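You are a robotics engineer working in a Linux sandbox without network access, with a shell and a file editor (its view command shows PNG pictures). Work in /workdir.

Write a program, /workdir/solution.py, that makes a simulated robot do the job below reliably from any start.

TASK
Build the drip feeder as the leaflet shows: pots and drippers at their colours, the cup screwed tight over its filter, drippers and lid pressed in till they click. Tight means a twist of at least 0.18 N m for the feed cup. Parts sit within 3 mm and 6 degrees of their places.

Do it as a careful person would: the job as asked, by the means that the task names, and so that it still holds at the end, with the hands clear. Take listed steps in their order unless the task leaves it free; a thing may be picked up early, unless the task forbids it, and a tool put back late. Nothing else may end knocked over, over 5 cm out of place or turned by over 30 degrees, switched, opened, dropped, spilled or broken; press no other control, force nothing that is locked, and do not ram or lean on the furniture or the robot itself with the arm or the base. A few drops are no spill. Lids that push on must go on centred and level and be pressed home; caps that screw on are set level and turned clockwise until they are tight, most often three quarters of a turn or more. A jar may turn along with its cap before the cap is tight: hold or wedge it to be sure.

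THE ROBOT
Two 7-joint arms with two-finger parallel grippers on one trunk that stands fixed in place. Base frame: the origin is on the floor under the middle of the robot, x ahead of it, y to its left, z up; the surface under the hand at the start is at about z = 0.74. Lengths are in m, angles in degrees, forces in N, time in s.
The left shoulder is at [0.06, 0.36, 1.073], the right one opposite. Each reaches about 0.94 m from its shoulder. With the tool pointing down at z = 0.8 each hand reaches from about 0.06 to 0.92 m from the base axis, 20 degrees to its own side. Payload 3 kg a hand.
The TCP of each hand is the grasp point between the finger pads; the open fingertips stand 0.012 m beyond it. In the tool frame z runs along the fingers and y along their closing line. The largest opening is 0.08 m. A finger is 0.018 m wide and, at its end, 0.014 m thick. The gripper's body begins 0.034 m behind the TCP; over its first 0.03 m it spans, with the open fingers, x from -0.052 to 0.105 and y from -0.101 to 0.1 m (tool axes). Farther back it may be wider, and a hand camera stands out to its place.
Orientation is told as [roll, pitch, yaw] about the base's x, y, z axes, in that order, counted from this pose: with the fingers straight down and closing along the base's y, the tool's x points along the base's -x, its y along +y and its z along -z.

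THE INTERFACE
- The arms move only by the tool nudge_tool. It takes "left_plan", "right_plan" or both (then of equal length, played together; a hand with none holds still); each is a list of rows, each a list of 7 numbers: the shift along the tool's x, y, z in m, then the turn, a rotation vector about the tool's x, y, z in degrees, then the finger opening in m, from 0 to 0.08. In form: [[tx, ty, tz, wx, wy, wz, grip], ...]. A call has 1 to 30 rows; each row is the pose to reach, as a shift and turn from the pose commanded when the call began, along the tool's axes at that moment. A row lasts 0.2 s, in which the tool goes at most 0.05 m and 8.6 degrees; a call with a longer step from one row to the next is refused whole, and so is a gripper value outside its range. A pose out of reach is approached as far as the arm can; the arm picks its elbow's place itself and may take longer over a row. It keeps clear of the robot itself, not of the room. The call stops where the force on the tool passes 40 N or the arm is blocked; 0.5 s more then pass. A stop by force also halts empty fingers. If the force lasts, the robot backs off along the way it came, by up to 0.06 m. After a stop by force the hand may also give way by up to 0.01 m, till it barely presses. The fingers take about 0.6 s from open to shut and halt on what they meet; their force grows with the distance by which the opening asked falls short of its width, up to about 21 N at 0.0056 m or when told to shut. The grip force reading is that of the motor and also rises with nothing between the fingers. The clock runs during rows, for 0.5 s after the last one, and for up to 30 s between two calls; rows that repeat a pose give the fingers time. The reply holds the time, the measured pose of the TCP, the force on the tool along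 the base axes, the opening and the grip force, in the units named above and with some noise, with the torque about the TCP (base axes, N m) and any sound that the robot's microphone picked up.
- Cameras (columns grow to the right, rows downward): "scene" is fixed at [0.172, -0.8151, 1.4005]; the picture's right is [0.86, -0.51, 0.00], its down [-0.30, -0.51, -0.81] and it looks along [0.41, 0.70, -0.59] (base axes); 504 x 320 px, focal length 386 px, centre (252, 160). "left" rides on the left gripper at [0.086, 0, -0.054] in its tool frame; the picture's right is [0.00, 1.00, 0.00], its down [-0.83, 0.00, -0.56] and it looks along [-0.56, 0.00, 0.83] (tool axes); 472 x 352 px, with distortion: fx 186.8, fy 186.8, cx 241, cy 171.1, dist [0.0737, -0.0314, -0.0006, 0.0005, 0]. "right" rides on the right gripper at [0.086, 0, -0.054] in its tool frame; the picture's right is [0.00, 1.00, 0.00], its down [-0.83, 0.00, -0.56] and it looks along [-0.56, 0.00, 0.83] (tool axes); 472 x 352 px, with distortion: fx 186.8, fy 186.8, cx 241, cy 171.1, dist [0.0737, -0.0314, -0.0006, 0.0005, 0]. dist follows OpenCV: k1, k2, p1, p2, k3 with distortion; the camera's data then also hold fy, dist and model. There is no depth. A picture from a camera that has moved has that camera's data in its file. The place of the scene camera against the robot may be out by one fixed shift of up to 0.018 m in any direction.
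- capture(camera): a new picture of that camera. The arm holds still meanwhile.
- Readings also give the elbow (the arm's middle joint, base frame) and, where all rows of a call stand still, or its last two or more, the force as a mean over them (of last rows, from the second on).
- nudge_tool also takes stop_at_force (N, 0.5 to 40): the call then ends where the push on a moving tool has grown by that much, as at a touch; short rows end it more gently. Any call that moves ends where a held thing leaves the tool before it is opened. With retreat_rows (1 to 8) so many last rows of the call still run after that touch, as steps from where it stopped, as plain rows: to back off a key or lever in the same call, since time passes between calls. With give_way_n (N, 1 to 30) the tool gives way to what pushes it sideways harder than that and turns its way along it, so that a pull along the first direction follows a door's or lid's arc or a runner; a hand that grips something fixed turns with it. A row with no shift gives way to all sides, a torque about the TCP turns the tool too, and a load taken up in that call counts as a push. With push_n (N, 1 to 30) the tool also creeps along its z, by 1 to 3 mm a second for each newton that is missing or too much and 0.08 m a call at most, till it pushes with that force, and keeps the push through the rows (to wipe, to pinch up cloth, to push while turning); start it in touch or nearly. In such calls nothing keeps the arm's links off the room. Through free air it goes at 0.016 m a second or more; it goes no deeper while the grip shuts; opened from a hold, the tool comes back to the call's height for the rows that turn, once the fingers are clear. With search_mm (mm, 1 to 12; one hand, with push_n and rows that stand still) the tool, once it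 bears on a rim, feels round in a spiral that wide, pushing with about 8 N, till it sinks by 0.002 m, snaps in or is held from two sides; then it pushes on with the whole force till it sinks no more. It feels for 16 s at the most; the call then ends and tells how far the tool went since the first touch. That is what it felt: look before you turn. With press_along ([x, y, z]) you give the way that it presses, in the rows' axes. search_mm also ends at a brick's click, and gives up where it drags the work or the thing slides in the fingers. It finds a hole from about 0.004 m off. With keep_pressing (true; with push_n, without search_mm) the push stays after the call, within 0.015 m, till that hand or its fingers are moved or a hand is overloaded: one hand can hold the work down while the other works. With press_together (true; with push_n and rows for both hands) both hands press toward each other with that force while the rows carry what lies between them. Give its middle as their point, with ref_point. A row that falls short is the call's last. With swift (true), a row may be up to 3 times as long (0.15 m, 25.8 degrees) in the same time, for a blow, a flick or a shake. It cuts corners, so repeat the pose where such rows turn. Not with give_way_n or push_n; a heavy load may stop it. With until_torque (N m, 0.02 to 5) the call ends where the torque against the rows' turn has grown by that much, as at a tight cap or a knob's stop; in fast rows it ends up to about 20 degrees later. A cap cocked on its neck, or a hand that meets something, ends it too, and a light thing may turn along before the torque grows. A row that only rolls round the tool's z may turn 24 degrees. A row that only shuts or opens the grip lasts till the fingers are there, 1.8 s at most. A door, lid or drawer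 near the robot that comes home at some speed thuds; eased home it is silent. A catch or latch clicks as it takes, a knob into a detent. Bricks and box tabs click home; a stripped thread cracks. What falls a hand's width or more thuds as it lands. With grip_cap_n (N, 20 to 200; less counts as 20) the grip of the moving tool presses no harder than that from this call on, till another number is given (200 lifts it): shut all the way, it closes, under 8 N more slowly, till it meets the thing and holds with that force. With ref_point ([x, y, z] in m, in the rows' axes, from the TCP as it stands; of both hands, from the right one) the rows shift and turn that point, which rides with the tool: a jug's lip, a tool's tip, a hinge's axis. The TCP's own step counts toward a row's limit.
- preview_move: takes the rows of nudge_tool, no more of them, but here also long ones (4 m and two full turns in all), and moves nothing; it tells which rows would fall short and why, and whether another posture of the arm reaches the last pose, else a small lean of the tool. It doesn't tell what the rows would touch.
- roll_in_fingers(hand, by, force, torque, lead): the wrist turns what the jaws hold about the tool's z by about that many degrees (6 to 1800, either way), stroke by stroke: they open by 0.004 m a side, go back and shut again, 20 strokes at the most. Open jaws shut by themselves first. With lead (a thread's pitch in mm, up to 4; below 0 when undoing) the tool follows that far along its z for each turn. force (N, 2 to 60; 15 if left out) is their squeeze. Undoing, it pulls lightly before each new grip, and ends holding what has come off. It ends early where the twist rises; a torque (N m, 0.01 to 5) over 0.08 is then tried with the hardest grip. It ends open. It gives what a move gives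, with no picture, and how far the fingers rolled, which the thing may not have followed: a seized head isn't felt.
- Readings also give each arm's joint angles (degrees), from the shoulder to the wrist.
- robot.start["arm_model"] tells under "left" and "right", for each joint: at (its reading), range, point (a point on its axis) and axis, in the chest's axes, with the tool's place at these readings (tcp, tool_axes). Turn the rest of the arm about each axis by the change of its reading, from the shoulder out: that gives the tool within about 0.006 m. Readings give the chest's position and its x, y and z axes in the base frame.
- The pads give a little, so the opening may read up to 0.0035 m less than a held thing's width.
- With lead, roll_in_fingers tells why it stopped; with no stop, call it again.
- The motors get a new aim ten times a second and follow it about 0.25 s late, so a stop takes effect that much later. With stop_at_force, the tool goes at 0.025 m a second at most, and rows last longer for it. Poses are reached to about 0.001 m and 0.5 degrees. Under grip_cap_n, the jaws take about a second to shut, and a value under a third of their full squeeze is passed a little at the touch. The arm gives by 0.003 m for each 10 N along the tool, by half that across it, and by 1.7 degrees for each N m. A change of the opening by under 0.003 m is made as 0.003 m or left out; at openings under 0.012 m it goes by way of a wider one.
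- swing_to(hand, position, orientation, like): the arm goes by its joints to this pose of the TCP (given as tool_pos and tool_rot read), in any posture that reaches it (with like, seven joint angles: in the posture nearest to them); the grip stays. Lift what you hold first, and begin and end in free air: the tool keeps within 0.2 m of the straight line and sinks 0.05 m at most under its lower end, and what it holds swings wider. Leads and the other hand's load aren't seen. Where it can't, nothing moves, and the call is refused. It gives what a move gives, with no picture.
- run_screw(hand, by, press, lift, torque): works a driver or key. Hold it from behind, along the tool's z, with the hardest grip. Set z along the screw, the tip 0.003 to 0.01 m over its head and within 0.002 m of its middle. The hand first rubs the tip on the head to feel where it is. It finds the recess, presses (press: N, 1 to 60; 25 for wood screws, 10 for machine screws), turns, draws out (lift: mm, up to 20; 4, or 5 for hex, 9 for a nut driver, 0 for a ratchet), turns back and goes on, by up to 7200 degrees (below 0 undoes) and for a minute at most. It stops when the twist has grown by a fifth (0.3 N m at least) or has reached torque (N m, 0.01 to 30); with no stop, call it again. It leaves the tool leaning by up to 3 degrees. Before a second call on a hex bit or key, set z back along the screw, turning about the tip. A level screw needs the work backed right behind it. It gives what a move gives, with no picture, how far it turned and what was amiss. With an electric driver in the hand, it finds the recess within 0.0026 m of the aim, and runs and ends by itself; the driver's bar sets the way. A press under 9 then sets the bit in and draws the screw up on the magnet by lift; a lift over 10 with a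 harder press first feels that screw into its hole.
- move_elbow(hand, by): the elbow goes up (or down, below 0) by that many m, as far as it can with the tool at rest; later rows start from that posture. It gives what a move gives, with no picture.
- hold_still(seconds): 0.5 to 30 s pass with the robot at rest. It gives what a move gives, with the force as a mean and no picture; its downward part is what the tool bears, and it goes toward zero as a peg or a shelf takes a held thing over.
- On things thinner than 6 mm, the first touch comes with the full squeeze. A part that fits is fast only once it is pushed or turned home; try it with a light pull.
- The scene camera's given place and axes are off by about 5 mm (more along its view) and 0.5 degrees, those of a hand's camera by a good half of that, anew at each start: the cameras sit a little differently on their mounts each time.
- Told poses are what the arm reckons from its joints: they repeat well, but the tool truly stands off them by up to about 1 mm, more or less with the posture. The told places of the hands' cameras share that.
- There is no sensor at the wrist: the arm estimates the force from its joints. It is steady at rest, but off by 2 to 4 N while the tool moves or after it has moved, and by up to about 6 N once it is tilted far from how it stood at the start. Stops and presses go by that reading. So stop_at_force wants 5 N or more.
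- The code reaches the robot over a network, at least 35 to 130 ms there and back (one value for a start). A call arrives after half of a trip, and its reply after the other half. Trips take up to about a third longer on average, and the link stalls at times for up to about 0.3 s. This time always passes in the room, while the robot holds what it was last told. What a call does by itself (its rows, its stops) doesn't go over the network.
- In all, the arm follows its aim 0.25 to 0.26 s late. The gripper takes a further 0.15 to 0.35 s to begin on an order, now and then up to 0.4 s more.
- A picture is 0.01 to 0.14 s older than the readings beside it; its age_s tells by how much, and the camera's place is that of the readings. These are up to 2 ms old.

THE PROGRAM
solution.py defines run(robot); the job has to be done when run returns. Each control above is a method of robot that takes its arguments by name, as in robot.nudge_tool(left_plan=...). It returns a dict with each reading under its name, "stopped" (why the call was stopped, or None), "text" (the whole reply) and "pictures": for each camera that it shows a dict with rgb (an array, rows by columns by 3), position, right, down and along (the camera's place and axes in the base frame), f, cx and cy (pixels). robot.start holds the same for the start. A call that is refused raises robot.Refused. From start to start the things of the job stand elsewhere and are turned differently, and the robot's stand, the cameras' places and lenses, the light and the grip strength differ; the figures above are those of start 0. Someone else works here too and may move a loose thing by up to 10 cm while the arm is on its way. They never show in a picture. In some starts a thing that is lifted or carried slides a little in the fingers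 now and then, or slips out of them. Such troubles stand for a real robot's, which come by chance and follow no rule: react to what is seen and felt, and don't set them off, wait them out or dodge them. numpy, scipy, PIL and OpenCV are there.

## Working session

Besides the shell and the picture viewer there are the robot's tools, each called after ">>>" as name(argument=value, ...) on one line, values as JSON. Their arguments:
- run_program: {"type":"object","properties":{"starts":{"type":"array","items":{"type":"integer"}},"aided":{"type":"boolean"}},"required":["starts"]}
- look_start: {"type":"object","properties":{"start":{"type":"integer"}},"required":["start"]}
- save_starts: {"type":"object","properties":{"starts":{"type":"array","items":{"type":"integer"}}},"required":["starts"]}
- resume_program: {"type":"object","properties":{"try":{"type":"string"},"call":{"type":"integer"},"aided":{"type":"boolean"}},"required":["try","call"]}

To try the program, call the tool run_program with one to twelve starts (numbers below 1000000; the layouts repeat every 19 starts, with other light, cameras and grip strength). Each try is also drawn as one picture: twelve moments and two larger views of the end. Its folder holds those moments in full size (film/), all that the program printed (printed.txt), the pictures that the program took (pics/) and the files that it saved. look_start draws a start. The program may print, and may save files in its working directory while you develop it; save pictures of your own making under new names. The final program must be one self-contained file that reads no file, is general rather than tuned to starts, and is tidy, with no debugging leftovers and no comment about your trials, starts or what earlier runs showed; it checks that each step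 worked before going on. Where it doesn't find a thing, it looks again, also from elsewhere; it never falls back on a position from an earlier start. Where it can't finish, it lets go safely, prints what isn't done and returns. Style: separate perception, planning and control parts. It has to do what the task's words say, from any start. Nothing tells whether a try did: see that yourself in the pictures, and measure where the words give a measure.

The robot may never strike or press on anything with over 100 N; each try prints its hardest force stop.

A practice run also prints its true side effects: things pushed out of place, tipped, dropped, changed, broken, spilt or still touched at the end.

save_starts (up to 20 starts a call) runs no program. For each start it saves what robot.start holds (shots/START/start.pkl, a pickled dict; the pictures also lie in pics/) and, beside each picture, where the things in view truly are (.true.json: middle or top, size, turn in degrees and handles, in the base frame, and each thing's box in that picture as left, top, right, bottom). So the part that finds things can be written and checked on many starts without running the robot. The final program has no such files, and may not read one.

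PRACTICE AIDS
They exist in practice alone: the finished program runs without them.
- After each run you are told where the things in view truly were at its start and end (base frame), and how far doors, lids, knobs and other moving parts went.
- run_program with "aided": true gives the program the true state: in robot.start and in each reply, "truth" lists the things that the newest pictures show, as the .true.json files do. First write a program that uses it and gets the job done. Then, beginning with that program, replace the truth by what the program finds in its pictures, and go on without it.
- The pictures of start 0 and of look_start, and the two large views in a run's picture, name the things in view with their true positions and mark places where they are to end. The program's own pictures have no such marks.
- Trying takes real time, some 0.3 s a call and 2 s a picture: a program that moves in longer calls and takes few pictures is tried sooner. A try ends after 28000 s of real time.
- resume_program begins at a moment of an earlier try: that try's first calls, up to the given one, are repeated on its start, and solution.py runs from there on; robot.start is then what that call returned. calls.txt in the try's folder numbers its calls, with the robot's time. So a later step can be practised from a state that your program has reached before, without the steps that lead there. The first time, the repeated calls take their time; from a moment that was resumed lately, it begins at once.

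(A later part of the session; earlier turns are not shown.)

View /workdir/view/m.png

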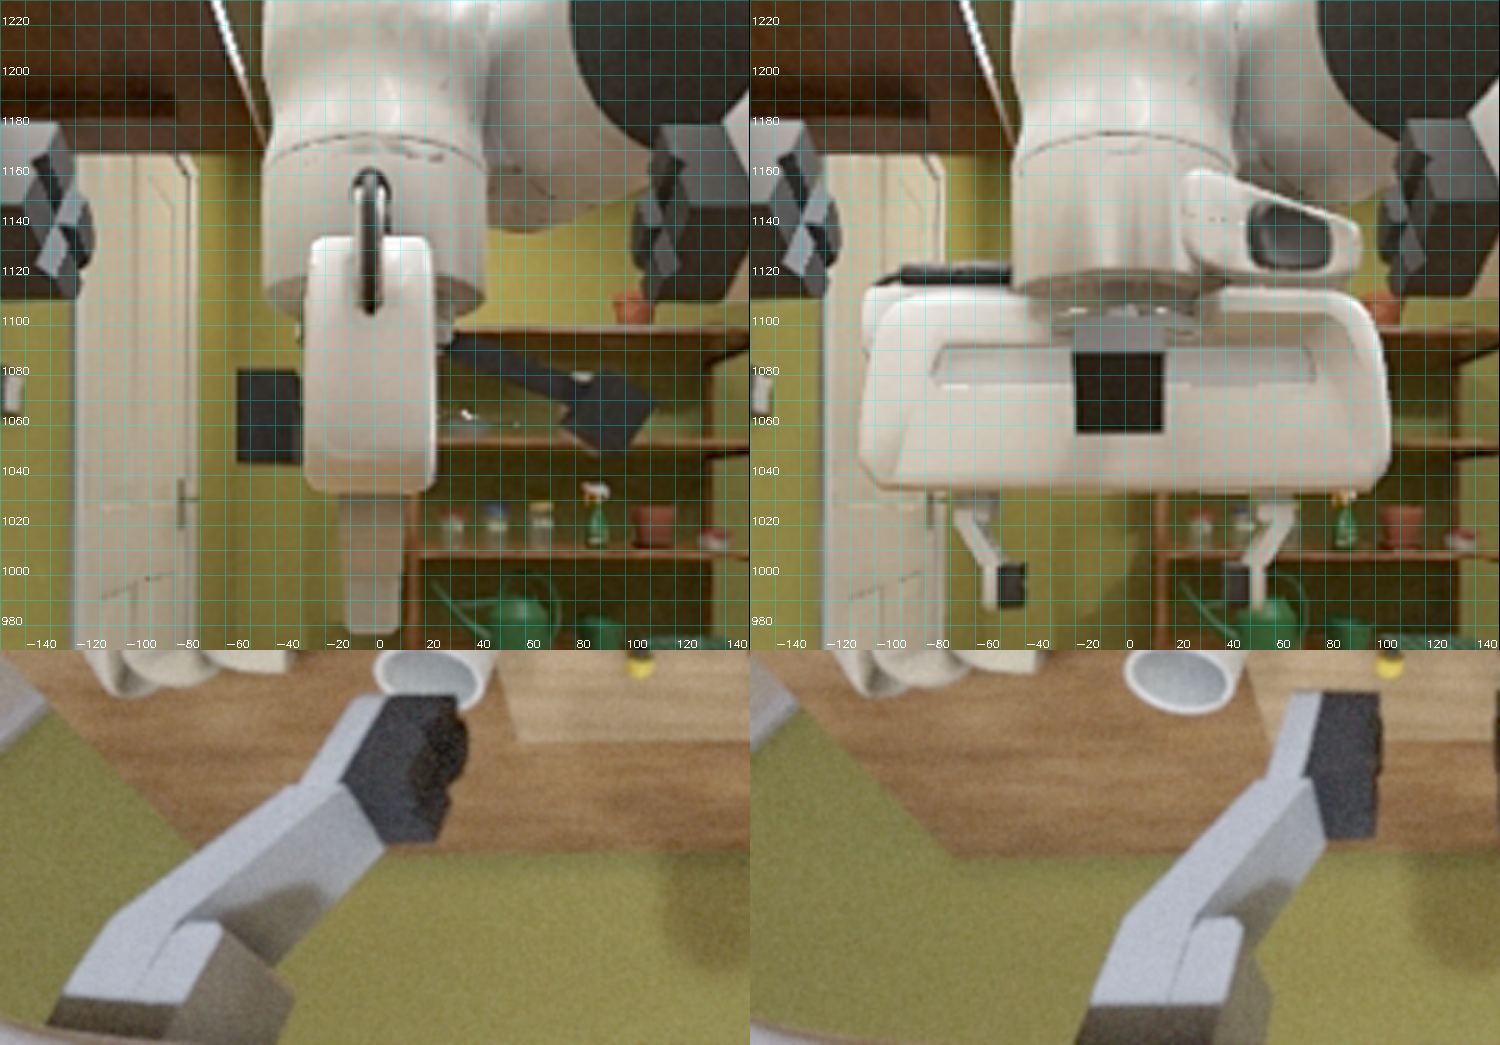

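```bash
cd /workdir; ls; ls dev runs shots; cat dev/base.py dev/kin.py dev/exp.py
```

```text
dev
pics
runs
shots
solution.py
start0
view
dev:
ba.py
base.py
cal005.pkl
dump.py
e1.py
e2.py
e3.py
e4.py
e5.py
e6.py
e7.py
e8.py
exp.py
kin.py
m2.py
m3.py
meas.py
model8.py
mont.py

runs:
002_start1
003_start11
004_start11
005_start1
006_start1
007_start1
008_start8
009_start8
010_start8
011_start8

shots:
0
1
10
11
12
13
14
15
16
17
18
2
3
4
5
6
7
8
9
import numpy as np, cv2, pickle, os, time
from scipy.spatial.transform import Rotation as Rot
R0=np.diag([-1.,1,-1])
def rpy2R(r): return Rot.from_euler('xyz',r,degrees=True).as_matrix()@R0
def R2rpy(R): return Rot.from_matrix(R@R0).as_euler('xyz',degrees=True)
CAMP=np.array([0.086,0,-0.054]); CAMA=np.array([-0.562,0,0.827]); CAMA/=np.linalg.norm(CAMA)
CAMR=np.array([0,1.,0]); CAMD=np.cross(CAMA,CAMR)
class Bot:
    def __init__(s,robot):
        s.r=robot; s.last=robot.start; s.grip={h:min(0.08,robot.start[h+'_grip_width']) for h in('left','right')}; s.n=0; s.log=[]
    def pose(s,h): return np.array(s.last[h+'_tool_pos']),rpy2R(s.last[h+'_tool_rot'])
    def rows(s,h,p,R,grip,step=0.04,turn=7.5):
        p0,Ra=s.pose(h); d=Ra.T@(np.array(p)-p0); w=Rot.from_matrix(Ra.T@R).as_rotvec(degrees=True)
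        n=max(1,int(np.ceil(max(np.linalg.norm(d)/step,np.linalg.norm(w)/turn))))
        return [list(d*k/n)+list(w*k/n)+[grip] for k in range(1,n+1)]
    def go(s,h,p,R=None,grip=None,step=0.04,turn=7.5,hold=0,show=False,**kw):
        if R is None: R=s.pose(h)[1]
        if grip is not None: s.grip[h]=grip
        while True:
            rows=s.rows(h,p,R,s.grip[h],step,turn)
            more=len(rows)+hold>30
            rows=rows[:24] if more else rows+[rows[-1]]*hold
            s.last=s.r.nudge_tool(**{h+'_plan':[[float(x) for x in r] for r in rows]},**kw)
            if not more or s.last['stopped']: break
        e=s.pose(h)[0]-p
        if show: print(s.last['text'])
        elif s.last['stopped'] or np.linalg.norm(e)>0.002: print('go',h,np.round(p,4),'err',np.round(e,4),s.last['stopped'])
        return s.last
    def snap(s,cam,tag=''):
        got=s.r.capture(camera=cam); s.last={**s.last,**got}
        p=s.last['pictures'][cam]
        d=dict(p); d['reading']={k:v for k,v in s.last.items() if k!='pictures'}; d['tag']=tag; d['cam']=cam
        pickle.dump(d,open(f'cap_{s.n:03d}_{tag}.pkl','wb')); s.n+=1
        return p
    def look(s,h,target,dist,R,tag=''):
        c=np.array(target)-R@CAMA*dist
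        s.go(h,c-R@CAMP,R); return s.snap(h,tag)
def truth(d): return {t['name']:t for t in d['truth']} if isinstance(d['truth'],list) else d['truth']
class Kin:
    def __init__(s,start,h):
        m=start['arm_model'][h]; A=np.array(start['chest axes']).T; o=np.array(start['chest position'])
        s.at=np.radians(m['at']); s.lo,s.hi=np.radians(m['range']).T
        s.pt=np.array(m['point'])@A.T+o; ax=np.array(m['axis'])@A.T; s.ax=ax/np.linalg.norm(ax,axis=1,keepdims=True)
        s.tcp=A@m['tcp']+o; s.R=Rot.from_matrix(A@np.array(m['tool_axes']).T).as_matrix()
        s.Kx=np.array([np.cross(np.eye(3),a) for a in s.ax]); s.K2=s.Kx@s.Kx
    def fk(s,q):
        q=np.atleast_2d(q); N=len(q); R=np.tile(np.eye(3),(N,1,1)); t=np.zeros((N,3)); P=[];Ax=[]
        for j in range(7):
            P.append(R@s.pt[j]+t); Ax.append(R@s.ax[j]); a=(q[:,j]-s.at[j])[:,None,None]
            R=R@(np.eye(3)+np.sin(a)*s.Kx[j]+(1-np.cos(a))*s.K2[j]); t=P[-1]-R@s.pt[j]
        return R@s.tcp+t,R@s.R,np.stack(P,1),np.stack(Ax,1)
    def ik(s,p,R,q,rest=None,gain=0.0,it=40,W=np.ones(7)):
        q=np.array(np.broadcast_to(q,(len(p),7)))
        for k in range(it):
            a,B,P,Ax=s.fk(q)
            e=np.c_[p-a,0.3*Rot.from_matrix(R@B.transpose(0,2,1)).as_rotvec()]
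            J=np.concatenate([np.cross(Ax,a[:,None]-P),0.3*Ax],2).transpose(0,2,1)
            z=np.zeros_like(q) if rest is None else gain*W*(rest-q)
            dq=z+(J.transpose(0,2,1)@np.linalg.solve(J@J.transpose(0,2,1)+1e-4*np.eye(6),(e[...,None]-J@z[...,None])))[...,0]
            dq*=np.minimum(1,0.3/np.abs(dq).max(1,keepdims=True).clip(1e-9)); q=np.clip(q+dq,s.lo,s.hi)
        return q,np.linalg.norm(e,axis=1)
STD=('clock','left_','right_','chest','left j','right j')
class X(Bot):
    def __init__(s,robot,model=None):
        super().__init__(robot)
        st=robot.start if 'arm_model' in robot.start else model
        s.k={h:Kin(st,h) for h in('left','right')}
    def say(s,h,tag):
        l=s.last; ex=[t for t in l['text'].split('\n') if not t.startswith(STD)]
        print(tag,l['clock'],l[h+'_tool_pos'],l[h+'_tool_rot'],'F',l[h+'_force'],'T',l[h+'_ft_torque'],'w',l[h+'_grip_width'],l[h+'_finger_force'],[t[:110] for t in ex])
    def tr(s,*names):
        s.snap('scene','t'); got=s.r.nudge_tool(right_plan=[[0,0,0,0,0,0,s.grip['right']]]); s.last=got
        T=truth(got)
        for n in names: print('   T',n,{k:T[n][k] for k in('centre','yaw','tilt')} if n in T else None)
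        return T
    def sw(s,h,p,yaw,pitch=0,roll=0):
        k=s.k[h]; sg=-1 if h=='left' else 1
        az=np.degrees(np.arctan2(p[1]-k.pt[0][1],p[0]-k.pt[0][0]))
        q0=np.radians([sg*az,0,0,120,0,60,sg*(az-yaw)]); q,e=k.ik(np.array([p]),rpy2R([roll,pitch,yaw])[None],q0)
        s.last=s.r.swing_to(hand=h,position=list(map(float,p)),orientation=[roll,pitch,yaw],like=[float(x) for x in np.degrees(q[0])])
    def rel(s,h,d,grip=None,n=1,hold=0,**kw):
        if grip is not None: s.grip[h]=grip
        d=s.pose(h)[1].T@np.array(d,float)
        rows=[[*map(float,d*(k+1)/n),0,0,0,s.grip[h]] for k in range(n)]; rows+=[rows[-1]]*hold
        s.last=s.r.nudge_tool(**{h+'_plan':rows},**kw); return s.last
    def fine(s,h,p,R=None):
        if R is None: R=s.pose(h)[1]
        s.go(h,p,R,step=0.025); e0=s.pose(h)[0]-p
        s.go(h,p,R); print('   fine',np.round(e0*1e3,1),np.round((s.pose(h)[0]-p)*1e3,1),s.last[h+'_tool_rot'])
    def pick(s,h,p,yaw,op,tag):
        s.sw(h,[p[0],p[1],0.99],yaw); R=rpy2R([0,0,yaw])
        s.go(h,[p[0],p[1],p[2]+0.04],R,grip=op); s.fine(h,np.array(p),R); s.say(h,tag+' at')
        s.rel(h,[0,0,0],grip=0); s.say(h,tag+' shut'); s.snap(h,tag+'held')
        s.go(h,[p[0],p[1],0.99],R); s.say(h,tag+' up')
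    def put(s,h,p,yaw,tag,above=0.025,over=0.004,f=7):
        s.sw(h,[p[0],p[1],max(0.99,p[2]+0.06)],yaw); R=rpy2R([0,0,yaw])
        s.fine(h,np.array(p)+[0,0,above],R); s.snap(h,tag+'over')
        s.rel(h,[0,0,-above-over],n=6,stop_at_force=f); s.say(h,tag+' down')
    def drop(s,h,op,tag):
        s.rel(h,[0,0,0],grip=op); s.say(h,tag+' open'); s.rel(h,[0,0,0.04],n=2); s.snap(h,tag+'put'); p=s.pose(h)[0]; s.go(h,[p[0],p[1],max(1.0,p[2])])
    def park(s,h): s.sw(h,[0.4,0.5 if h=='left' else -0.5,1.1],0)
```

View /workdir/start0/pics/000_scene.png

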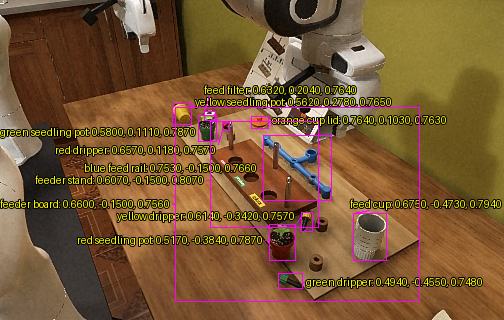

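```bash
cd /workdir; cat dev/mont.py dev/dump.py; ls runs/005_start1 | head -80; python3 dev/dump.py | head -150
```

```text
import sys,glob,pickle,cv2,numpy as np
def load(run,pat='*'):
    return [(f,pickle.load(open(f,'rb'))) for f in sorted(glob.glob(f'/workdir/runs/{run}*/cap_{pat}.pkl'))]
def mont(ims,cols,out,labels=None):
    h=max(i.shape[0] for i in ims); w=max(i.shape[1] for i in ims)
    rows=(len(ims)+cols-1)//cols
    M=np.zeros((rows*h,cols*w,3),np.uint8)
    for k,i in enumerate(ims):
        i=np.ascontiguousarray(i)
        if labels: cv2.putText(i,str(labels[k]),(3,15),0,0.5,(255,255,255),1)
        M[k//cols*h:k//cols*h+i.shape[0],k%cols*w:k%cols*w+i.shape[1]]=i
    cv2.imwrite(out,M[:,:,::-1])
if __name__=='__main__':
    run=sys.argv[1]; a,b=map(int,sys.argv[2].split(':')); cols=int(sys.argv[3]); sc=float(sys.argv[4]); flip=len(sys.argv)>5 and sys.argv[5]=='f'
    L=load(run)[a:b]
    ims=[cv2.resize(d['rgb'][::-1,::-1] if flip else d['rgb'],None,fx=sc,fy=sc,interpolation=cv2.INTER_CUBIC) for f,d in L]
    mont(ims,cols,'/workdir/view/m.png',[f.split('/')[-1][4:-4] for f,d in L])
import json,pickle,sys
for s in range(19):
    T={}
    for c in ['scene','left','right']:
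        for t in json.load(open(f'shots/{s}/pics/000_{c}.true.json'))['things']:
            if t['name'] not in T or 'size' not in T[t['name']]:
                T[t['name']]=dict(t,cams=T.get(t['name'],{}).get('cams',''))
            T[t['name']]['cams']+=c[0]
    d=pickle.load(open(f'shots/{s}/start.pkl','rb'))
    print('---',s,d['left_tool_pos'],d['right_tool_pos'],d['chest position'],d['pictures']['scene']['position'],d['pictures']['scene']['f'],d['pictures']['left']['f'],d['pictures']['left']['rgb'].shape)
    for n in sorted(T,key=lambda n:n.split()[-1]):
        t=T[n]
        if 'size' in t: print('  ',n,t['centre'],t['size'] if s==0 or 'feeder' in n else '',t['yaw'],t['tilt'],t['cams'])
        else: print('  ',t)
calls.txt
cap_000_stand.pkl
cap_001_stand.pkl
cap_002_stand.pkl
cap_003_rail.pkl
cap_004_rail.pkl
cap_005_rail.pkl
cap_006_standtop.pkl
cap_007_railtop.pkl
cap_008_low.pkl
cap_009_low.pkl
cap_010_low.pkl
cap_011_right.pkl
cap_012_cup.pkl
cap_013_cup.pkl
cap_014_cup.pkl
cap_015_cup.pkl
cap_016_drip.pkl
cap_017_drip.pkl
cap_018_drip.pkl
cap_019_drip.pkl
cap_020_lid.pkl
cap_021_lid.pkl
cap_022_filter.pkl
cap_023_filter.pkl
cap_024_filter.pkl
cap_025_filter.pkl
cap_026_filter.pkl
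cap_027_pot.pkl
cap_028_pot.pkl
film
film.png
pics
printed.txt
solution.py
--- 0 [0.4039, 0.0711, 1.101] [0.5809, -0.3883, 1.0717] [0.0002, 0.0, 1.073] [ 0.172  -0.8151  1.4005] 385.6 186.8 (352, 472, 3)
   feeder board [0.66, -0.15, 0.756] [0.72, 0.3, 0.033] -90.0 0 slr
   feed cup [0.675, -0.473, 0.794] [0.058, 0.058, 0.09] 149.0 0 slr
   red dripper [0.657, 0.118, 0.757] [0.022, 0.022, 0.048] -177.0 77 slr
   green dripper [0.494, -0.455, 0.748] [0.022, 0.022, 0.048] -144.0 77 slr
   yellow dripper [0.614, -0.342, 0.757] [0.022, 0.022, 0.048] 127.0 77 slr
   feed filter [0.632, 0.204, 0.764] [0.034, 0.034, 0.03] -119.0 0 slr
   orange cup lid [0.764, 0.103, 0.763] [0.058, 0.058, 0.028] 28.0 0 slr
   red seedling pot [0.517, -0.384, 0.787] [0.054, 0.054, 0.076] 25.0 0 slr
   green seedling pot [0.58, 0.111, 0.787] [0.054, 0.054, 0.076] -153.0 0 slr
   yellow seedling pot [0.562, 0.278, 0.765] [0.054, 0.054, 0.076] -143.0 80 slr
   blue feed rail [0.753, -0.15, 0.766] [0.302, 0.088, 0.034] -90.0 0 slr
   feeder stand [0.607, -0.15, 0.807] [0.32, 0.137, 0.116] -90.0 0 slr
--- 1 [0.5133, 0.1083, 1.047] [0.5317, -0.4245, 1.0843] [0.0, 0.0, 1.073] [0.1525 0.5596 1.516 ] 439.6 186.8 (352, 472, 3)
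   feeder board [0.66, -0.1, 0.756] [0.72, 0.3, 0.033] -90.0 0 slr
   feed cup [0.617, -0.451, 0.794]  -61.0 0 slr
   red dripper [0.686, 0.181, 0.757]  3.0 77 slr
   green dripper [0.471, -0.414, 0.748]  176.0 77 slr
   yellow dripper [0.677, -0.339, 0.757]  80.0 77 slr
   feed filter [0.624, 0.242, 0.764]  -36.0 0 slr
   orange cup lid [0.741, 0.149, 0.763]  -91.0 0 slr
   {'name': 'muslin', 'centre': [0.597, -0.693, 0.757], 'corners': [[0.45, -0.622, 0.741], [0.519, -0.794, 0.741], [0.624, -0.835, 0.761], [0.693, -0.607, 0.766]], 'top_z': 0.796, 'own_corners': [[0.703, -0.629, 0.741], [0.662, -0.735, 0.741], [0.624, -0.835, 0.761], [0.45, -0.622, 0.741]], 'lies_open': 0.38, 'box': [36, 36, 165, 175], 'cams': 'slr'}
   red seedling pot [0.531, -0.328, 0.787]  -34.0 0 slr
   green seedling pot [0.56, 0.12, 0.787]  -90.0 0 slr
   yellow seedling pot [0.528, 0.244, 0.787]  144.0 0 slr
   blue feed rail [0.753, -0.1, 0.766]  -90.0 0 slr
   feeder stand [0.607, -0.1, 0.807] [0.32, 0.137, 0.116] -90.0 0 slr
--- 2 [0.5869, 0.2434, 1.0952] [0.5529, -0.2241, 1.0365] [-0.0001, -0.0001, 1.0731] [0.1696 0.6197 1.4809] 439.6 186.8 (352, 472, 3)
   feeder board [0.76, 0.0, 0.756] [0.72, 0.3, 0.033] -90.0 0 slr
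   feed cup [0.768, -0.307, 0.794]  59.0 0 slr
   red dripper [0.762, 0.237, 0.757]  13.0 77 slr
   green dripper [0.593, -0.317, 0.748]  -141.0 77 slr
   yellow dripper [0.706, -0.205, 0.757]  115.0 77 slr
   feed filter [0.776, 0.306, 0.764]  38.0 0 slr
   orange cup lid [0.863, 0.215, 0.763]  150.0 0 slr
   red seedling pot [0.543, -0.245, 0.766]  -116.0 80 slr
   green seedling pot [0.66, 0.22, 0.787]  -90.0 0 slr
   yellow seedling pot [0.549, 0.327, 0.765]  88.0 80 slr
   blue feed rail [0.853, 0.0, 0.766]  -90.0 0 slr
   feeder stand [0.706, 0.0, 0.807] [0.32, 0.137, 0.116] -90.0 0 slr
--- 3 [0.4123, 0.5886, 0.9964] [0.5972, -0.3512, 1.0351] [-0.0001, 0.0, 1.0729] [0.4934 0.0369 1.9451] 413.0 186.8 (352, 472, 3)
   feeder board [0.81, -0.1, 0.756] [0.72, 0.3, 0.033] -90.0 0 slr
   feed cup [0.806, -0.442, 0.794]  81.0 0 slr
   red dripper [0.792, 0.181, 0.757]  170.0 77 slr
   green dripper [0.599, -0.351, 0.748]  -173.0 77 slr
   yellow dripper [0.814, -0.303, 0.757]  38.0 77 slr
   feed filter [0.784, 0.248, 0.764]  -111.0 0 slr
   orange cup lid [0.864, 0.157, 0.763]  -54.0 0 slr
   red seedling pot [0.71, -0.32, 0.787]  -90.0 0 slr
   green seedling pot [0.638, 0.097, 0.778]  16.0 0 slr
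   yellow seedling pot [0.671, 0.201, 0.787]  -69.0 0 slr
   blue feed rail [0.913, -0.303, 0.766]  -94.0 0 slr
   feeder stand [0.756, -0.1, 0.807] [0.32, 0.137, 0.116] -90.0 0 slr
--- 4 [0.6728, 0.1426, 1.0147] [0.5982, -0.3492, 1.0825] [0.0001, -0.0, 1.0731] [ 0.0812 -0.6144  1.4635] 439.6 186.8 (352, 472, 3)
   feeder board [0.81, -0.1, 0.756] [0.72, 0.3, 0.033] -90.0 0 slr
   feed cup [0.791, -0.411, 0.794]  -105.0 0 slr
   red dripper [0.814, 0.12, 0.757]  12.0 77 slr
   green dripper [0.71, -0.429, 0.757]  88.0 77 slr
   yellow dripper [0.808, -0.336, 0.757]  135.0 77 slr
   feed filter [0.822, 0.286, 0.755]  17.0 75 slr
   feeder leaflet [1.072, 0.16, 0.873] [0.42, 0.193, 0.265] -90.0 0 slr
   orange cup lid [0.872, 0.178, 0.763]  -96.0 0 slr
   red seedling pot [0.527, -0.23, 0.778]  -111.0 0 slr
   green seedling pot [0.593, 0.186, 0.778]  86.0 0 slr
   yellow seedling pot [0.721, 0.327, 0.778]  -89.0 0 slr
   blue feed rail [0.903, -0.1, 0.766]  -90.0 0 slr
   feeder stand [0.757, -0.1, 0.807] [0.32, 0.137, 0.116] -90.0 0 slr
--- 5 [0.41, 0.5912, 1.017] [0.5454, -0.4046, 1.069] [0.0, -0.0, 1.073] [0.4276 0.7777 1.6266] 439.6 186.8 (352, 472, 3)
   feed cup [0.783, -0.451, 0.785]  -29.0 0 slr
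   red dripper [0.807, 0.169, 0.757]  116.0 77 slr
   green dripper [0.654, -0.434, 0.748]  114.0 77 slr
   yellow dripper [0.74, -0.27, 0.773]  -90.0 0 slr
   feed filter [0.809, 0.231, 0.764]  12.0 0 slr
   orange cup lid [0.848, 0.07, 0.763]  -161.0 0 slr
   {'name': 'muslin', 'centre': [0.697, -0.643, 0.757], 'corners': [[0.55, -0.572, 0.741], [0.619, -0.744, 0.741], [0.724, -0.785, 0.761], [0.793, -0.557, 0.766]], 'top_z': 0.796, 'own_corners': [[0.803, -0.579, 0.741], [0.762, -0.685, 0.741], [0.724, -0.785, 0.761], [0.55, -0.572, 0.741]], 'lies_open': 0.38, 'box': [74, 99, 185, 208], 'cams': 'slr'}
   red seedling pot [0.664, -0.295, 0.787]  171.0 0 slr
   green seedling pot [0.66, 0.17, 0.787]  -90.0 0 slr
   yellow seedling pot [0.681, 0.266, 0.787]  174.0 0 slr
   blue feed rail [0.853, -0.212, 0.766]  -91.0 0 slr
--- 6 [0.5121, 0.2654, 1.0564] [0.4972, -0.2102, 1.0367] [0.0003, -0.0001, 1.073] [ 0.401  -0.4221  1.6823] 318.6 186.8 (352, 472, 3)
   feed cup [0.783, -0.264, 0.794]  145.0 0 slr
   red dripper [0.775, 0.25, 0.757]  -73.0 77 slr
   green dripper [0.586, -0.279, 0.764]  -88.0 180 slr
   yellow dripper [0.717, -0.188, 0.757]  -107.0 77 slr
   feed filter [0.732, 0.408, 0.764]  -25.0 0 slr
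   orange cup lid [0.834, 0.318, 0.763]  -85.0 0 slr
   red seedling pot [0.613, -0.168, 0.787]  89.0 0 slr
   green seedling pot [0.615, 0.266, 0.787]  -113.0 0 slr
   yellow seedling pot [0.537, 0.401, 0.765]  87.0 80 slr
   blue feed rail [0.853, 0.05, 0.766]  -90.0 0 slr
   feeder stand [0.706, 0.05, 0.807] [0.32, 0.137, 0.116] -90.0 0 slr
--- 7 [0.5273, 0.1736, 1.0505] [0.5344, -0.1977, 1.0886] [-0.0, 0.0001, 1.073] [0.4498 0.1326 1.853 ] 343.9 186.8 (352, 472, 3)
   feeder board [0.76, 0.0, 0.756] [0.72, 0.3, 0.033] -90.0 0 slr
   feed cup [0.778, -0.296, 0.794]  134.0 0 slr
   red dripper [0.733, 0.19, 0.757]  -112.0 77 slr
   green dripper [0.569, -0.336, 0.748]  113.0 77 slr
   yellow dripper [0.73, -0.189, 0.757]  -108.0 77 slr
   feed filter [0.73, 0.338, 0.764]  -85.0 0 slr
   orange cup lid [0.844, 0.283, 0.763]  97.0 0 slr
   red seedling pot [0.638, -0.224, 0.787]  -76.0 0 slr
   green seedling pot [0.66, 0.22, 0.787]  -90.0 0 slr
   yellow seedling pot [0.556, 0.349, 0.778]  35.0 0 slr
   blue feed rail [0.853, 0.0, 0.766]  -90.0 0 slr
   feeder stand [0.706, 0.0, 0.807] [0.32, 0.137, 0.116] -90.0 0 slr
--- 8 [0.4056, 0.0625, 1.101] [0.4719, -0.3872, 1.0027] [0.0, -0.0, 1.0731] [0.3266 0.4951 1.6454] 350.9 186.8 (352, 472, 3)
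   feeder board [0.66, -0.1, 0.756] [0.72, 0.3, 0.033] -90.0 0 slr
   feed cup [0.672, -0.417, 0.794]  79.0 0 slr
   red dripper [0.64, 0.12, 0.773]  -90.0 0 slr
   green dripper [0.573, -0.381, 0.757]  44.0 77 slr
   yellow dripper [0.682, -0.304, 0.757]  51.0 77 slr
   feed filter [0.64, 0.2, 0.764]  -90.0 0 slr
   orange cup lid [0.708, 0.153, 0.763]  109.0 0 slr
   {'name': 'muslin', 'centre': [0.596, -0.694, 0.757], 'corners': [[0.449, -0.622, 0.741], [0.519, -0.794, 0.741], [0.623, -0.835, 0.761], [0.692, -0.608, 0.766]], 'top_z': 0.796, 'own_corners': [[0.703, -0.63, 0.741], [0.662, -0.735, 0.741], [0.623, -0.835, 0.761], [0.449, -0.622, 0.741]], 'lies_open': 0.38, 'box': [1, 88, 142, 221], 'cams': 'slr'}
   red seedling pot [0.598, -0.32, 0.787]  38.0 0 slr
   green seedling pot [0.525, 0.119, 0.787]  18.0 0 slr
   yellow seedling pot [0.488, 0.235, 0.778]  -22.0 0 slr
   blue feed rail [0.753, -0.1, 0.766]  -90.0 0 slr
   feeder stand [0.606, -0.1, 0.807] [0.32, 0.137, 0.116] -90.0 0 slr
--- 9 [0.4246, 0.5681, 1.0467] [0.5526, -0.3495, 1.0295] [0.0, 0.0, 1.0731] [ 0.0936 -0.29    2.2148] 439.6 186.8 (352, 472, 3)
   feeder board [0.66, -0.1, 0.756] [0.72, 0.3, 0.033] -90.0 0 slr
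   feed cup [0.644, -0.516, 0.785]  95.0 0 slr
   red dripper [0.63, 0.102, 0.757]  -120.0 77 slr
   green dripper [0.551, -0.463, 0.753]  43.0 97 slr
   yellow dripper [0.64, -0.32, 0.773]  -90.0 0 slr
   feed filter [0.645, 0.189, 0.764]  25.0 0 slr
   orange cup lid [0.727, 0.151, 0.763]  -117.0 0 slr
   {'name': 'muslin', 'centre': [0.597, -0.693, 0.757], 'corners': [[0.45, -0.622, 0.741], [0.519, -0.794, 0.741], [0.624, -0.835, 0.761], [0.693, -0.607, 0.766]], 'top_z': 0.796, 'own_corners': [[0.703, -0.629, 0.741], [0.662, -0.735, 0.741], [0.624, -0.835, 0.761], [0.45, -0.622, 0.741]], 'lies_open': 0.38, 'box': [-32, 19, 118, 182], 'cams': 'slr'}
   red seedling pot [0.413, -0.215, 0.778]  89.0 0 slr
   green seedling pot [0.56, 0.12, 0.787]  -90.0 0 slr
   yellow seedling pot [0.601, 0.295, 0.778]  65.0 0 slr
   blue feed rail [0.753, -0.1, 0.766]  -90.0 0 slr
   feeder stand [0.607, -0.1, 0.807] [0.32, 0.137, 0.116] -90.0 0 slr
--- 10 [0.4825, 0.0533, 1.0315] [0.5233, -0.3585, 1.0743] [-0.0, 0.0001, 1.0729] [0.4255 0.0848 1.8655] 383.8 186.8 (352, 472, 3)
   feeder board [0.71, -0.1, 0.756] [0.72, 0.3, 0.033] -90.0 0 slr
   feed cup [0.695, -0.4, 0.794]  -90.0 0 slr
   red dripper [0.69, 0.12, 0.773]  -90.0 0 slr
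   green dripper [0.515, -0.372, 0.748]  -59.0 77 slr
   yellow dripper [0.69, -0.32, 0.773]  -90.0 0 slr
   feed filter [0.729, 0.191, 0.764]  153.0 0 slr
   orange cup lid [0.795, 0.103, 0.763]  77.0 0 slr
   red seedling pot [0.6, -0.347, 0.787]  29.0 0 slr
   green seedling pot [0.493, 0.128, 0.778]  -45.0 0 slr
   yellow seedling pot [0.607, 0.228, 0.787]  170.0 0 slr
   blue feed rail [0.803, -0.1, 0.766]  -90.0 0 slr
   feeder stand [0.656, -0.1, 0.807] [0.32, 0.137, 0.116] -90.0 0 slr
--- 11 [0.4827, 0.0453, 1.018] [0.4911, -0.3557, 0.9962] [-0.0, 0.0, 1.0731] [0.1229 0.5482 1.4348] 439.6 186.8 (352, 472, 3)
   feeder board [0.66, -0.1, 0.756] [0.72, 0.3, 0.033] -90.0 0 slr
   feed cup [0.672, -0.493, 0.785]  -150.0 0 slr
   red dripper [0.622, 0.144, 0.757]  123.0 77 slr
   green dripper [0.459, -0.427, 0.748]  62.0 77 slrException ignored on flushing sys.stdout:
BrokenPipeError: [Errno 32] Broken pipe
```

```bash
cd /workdir; python3 dev/mont.py 005 0:12 3 1
```

```text
(no output)
```

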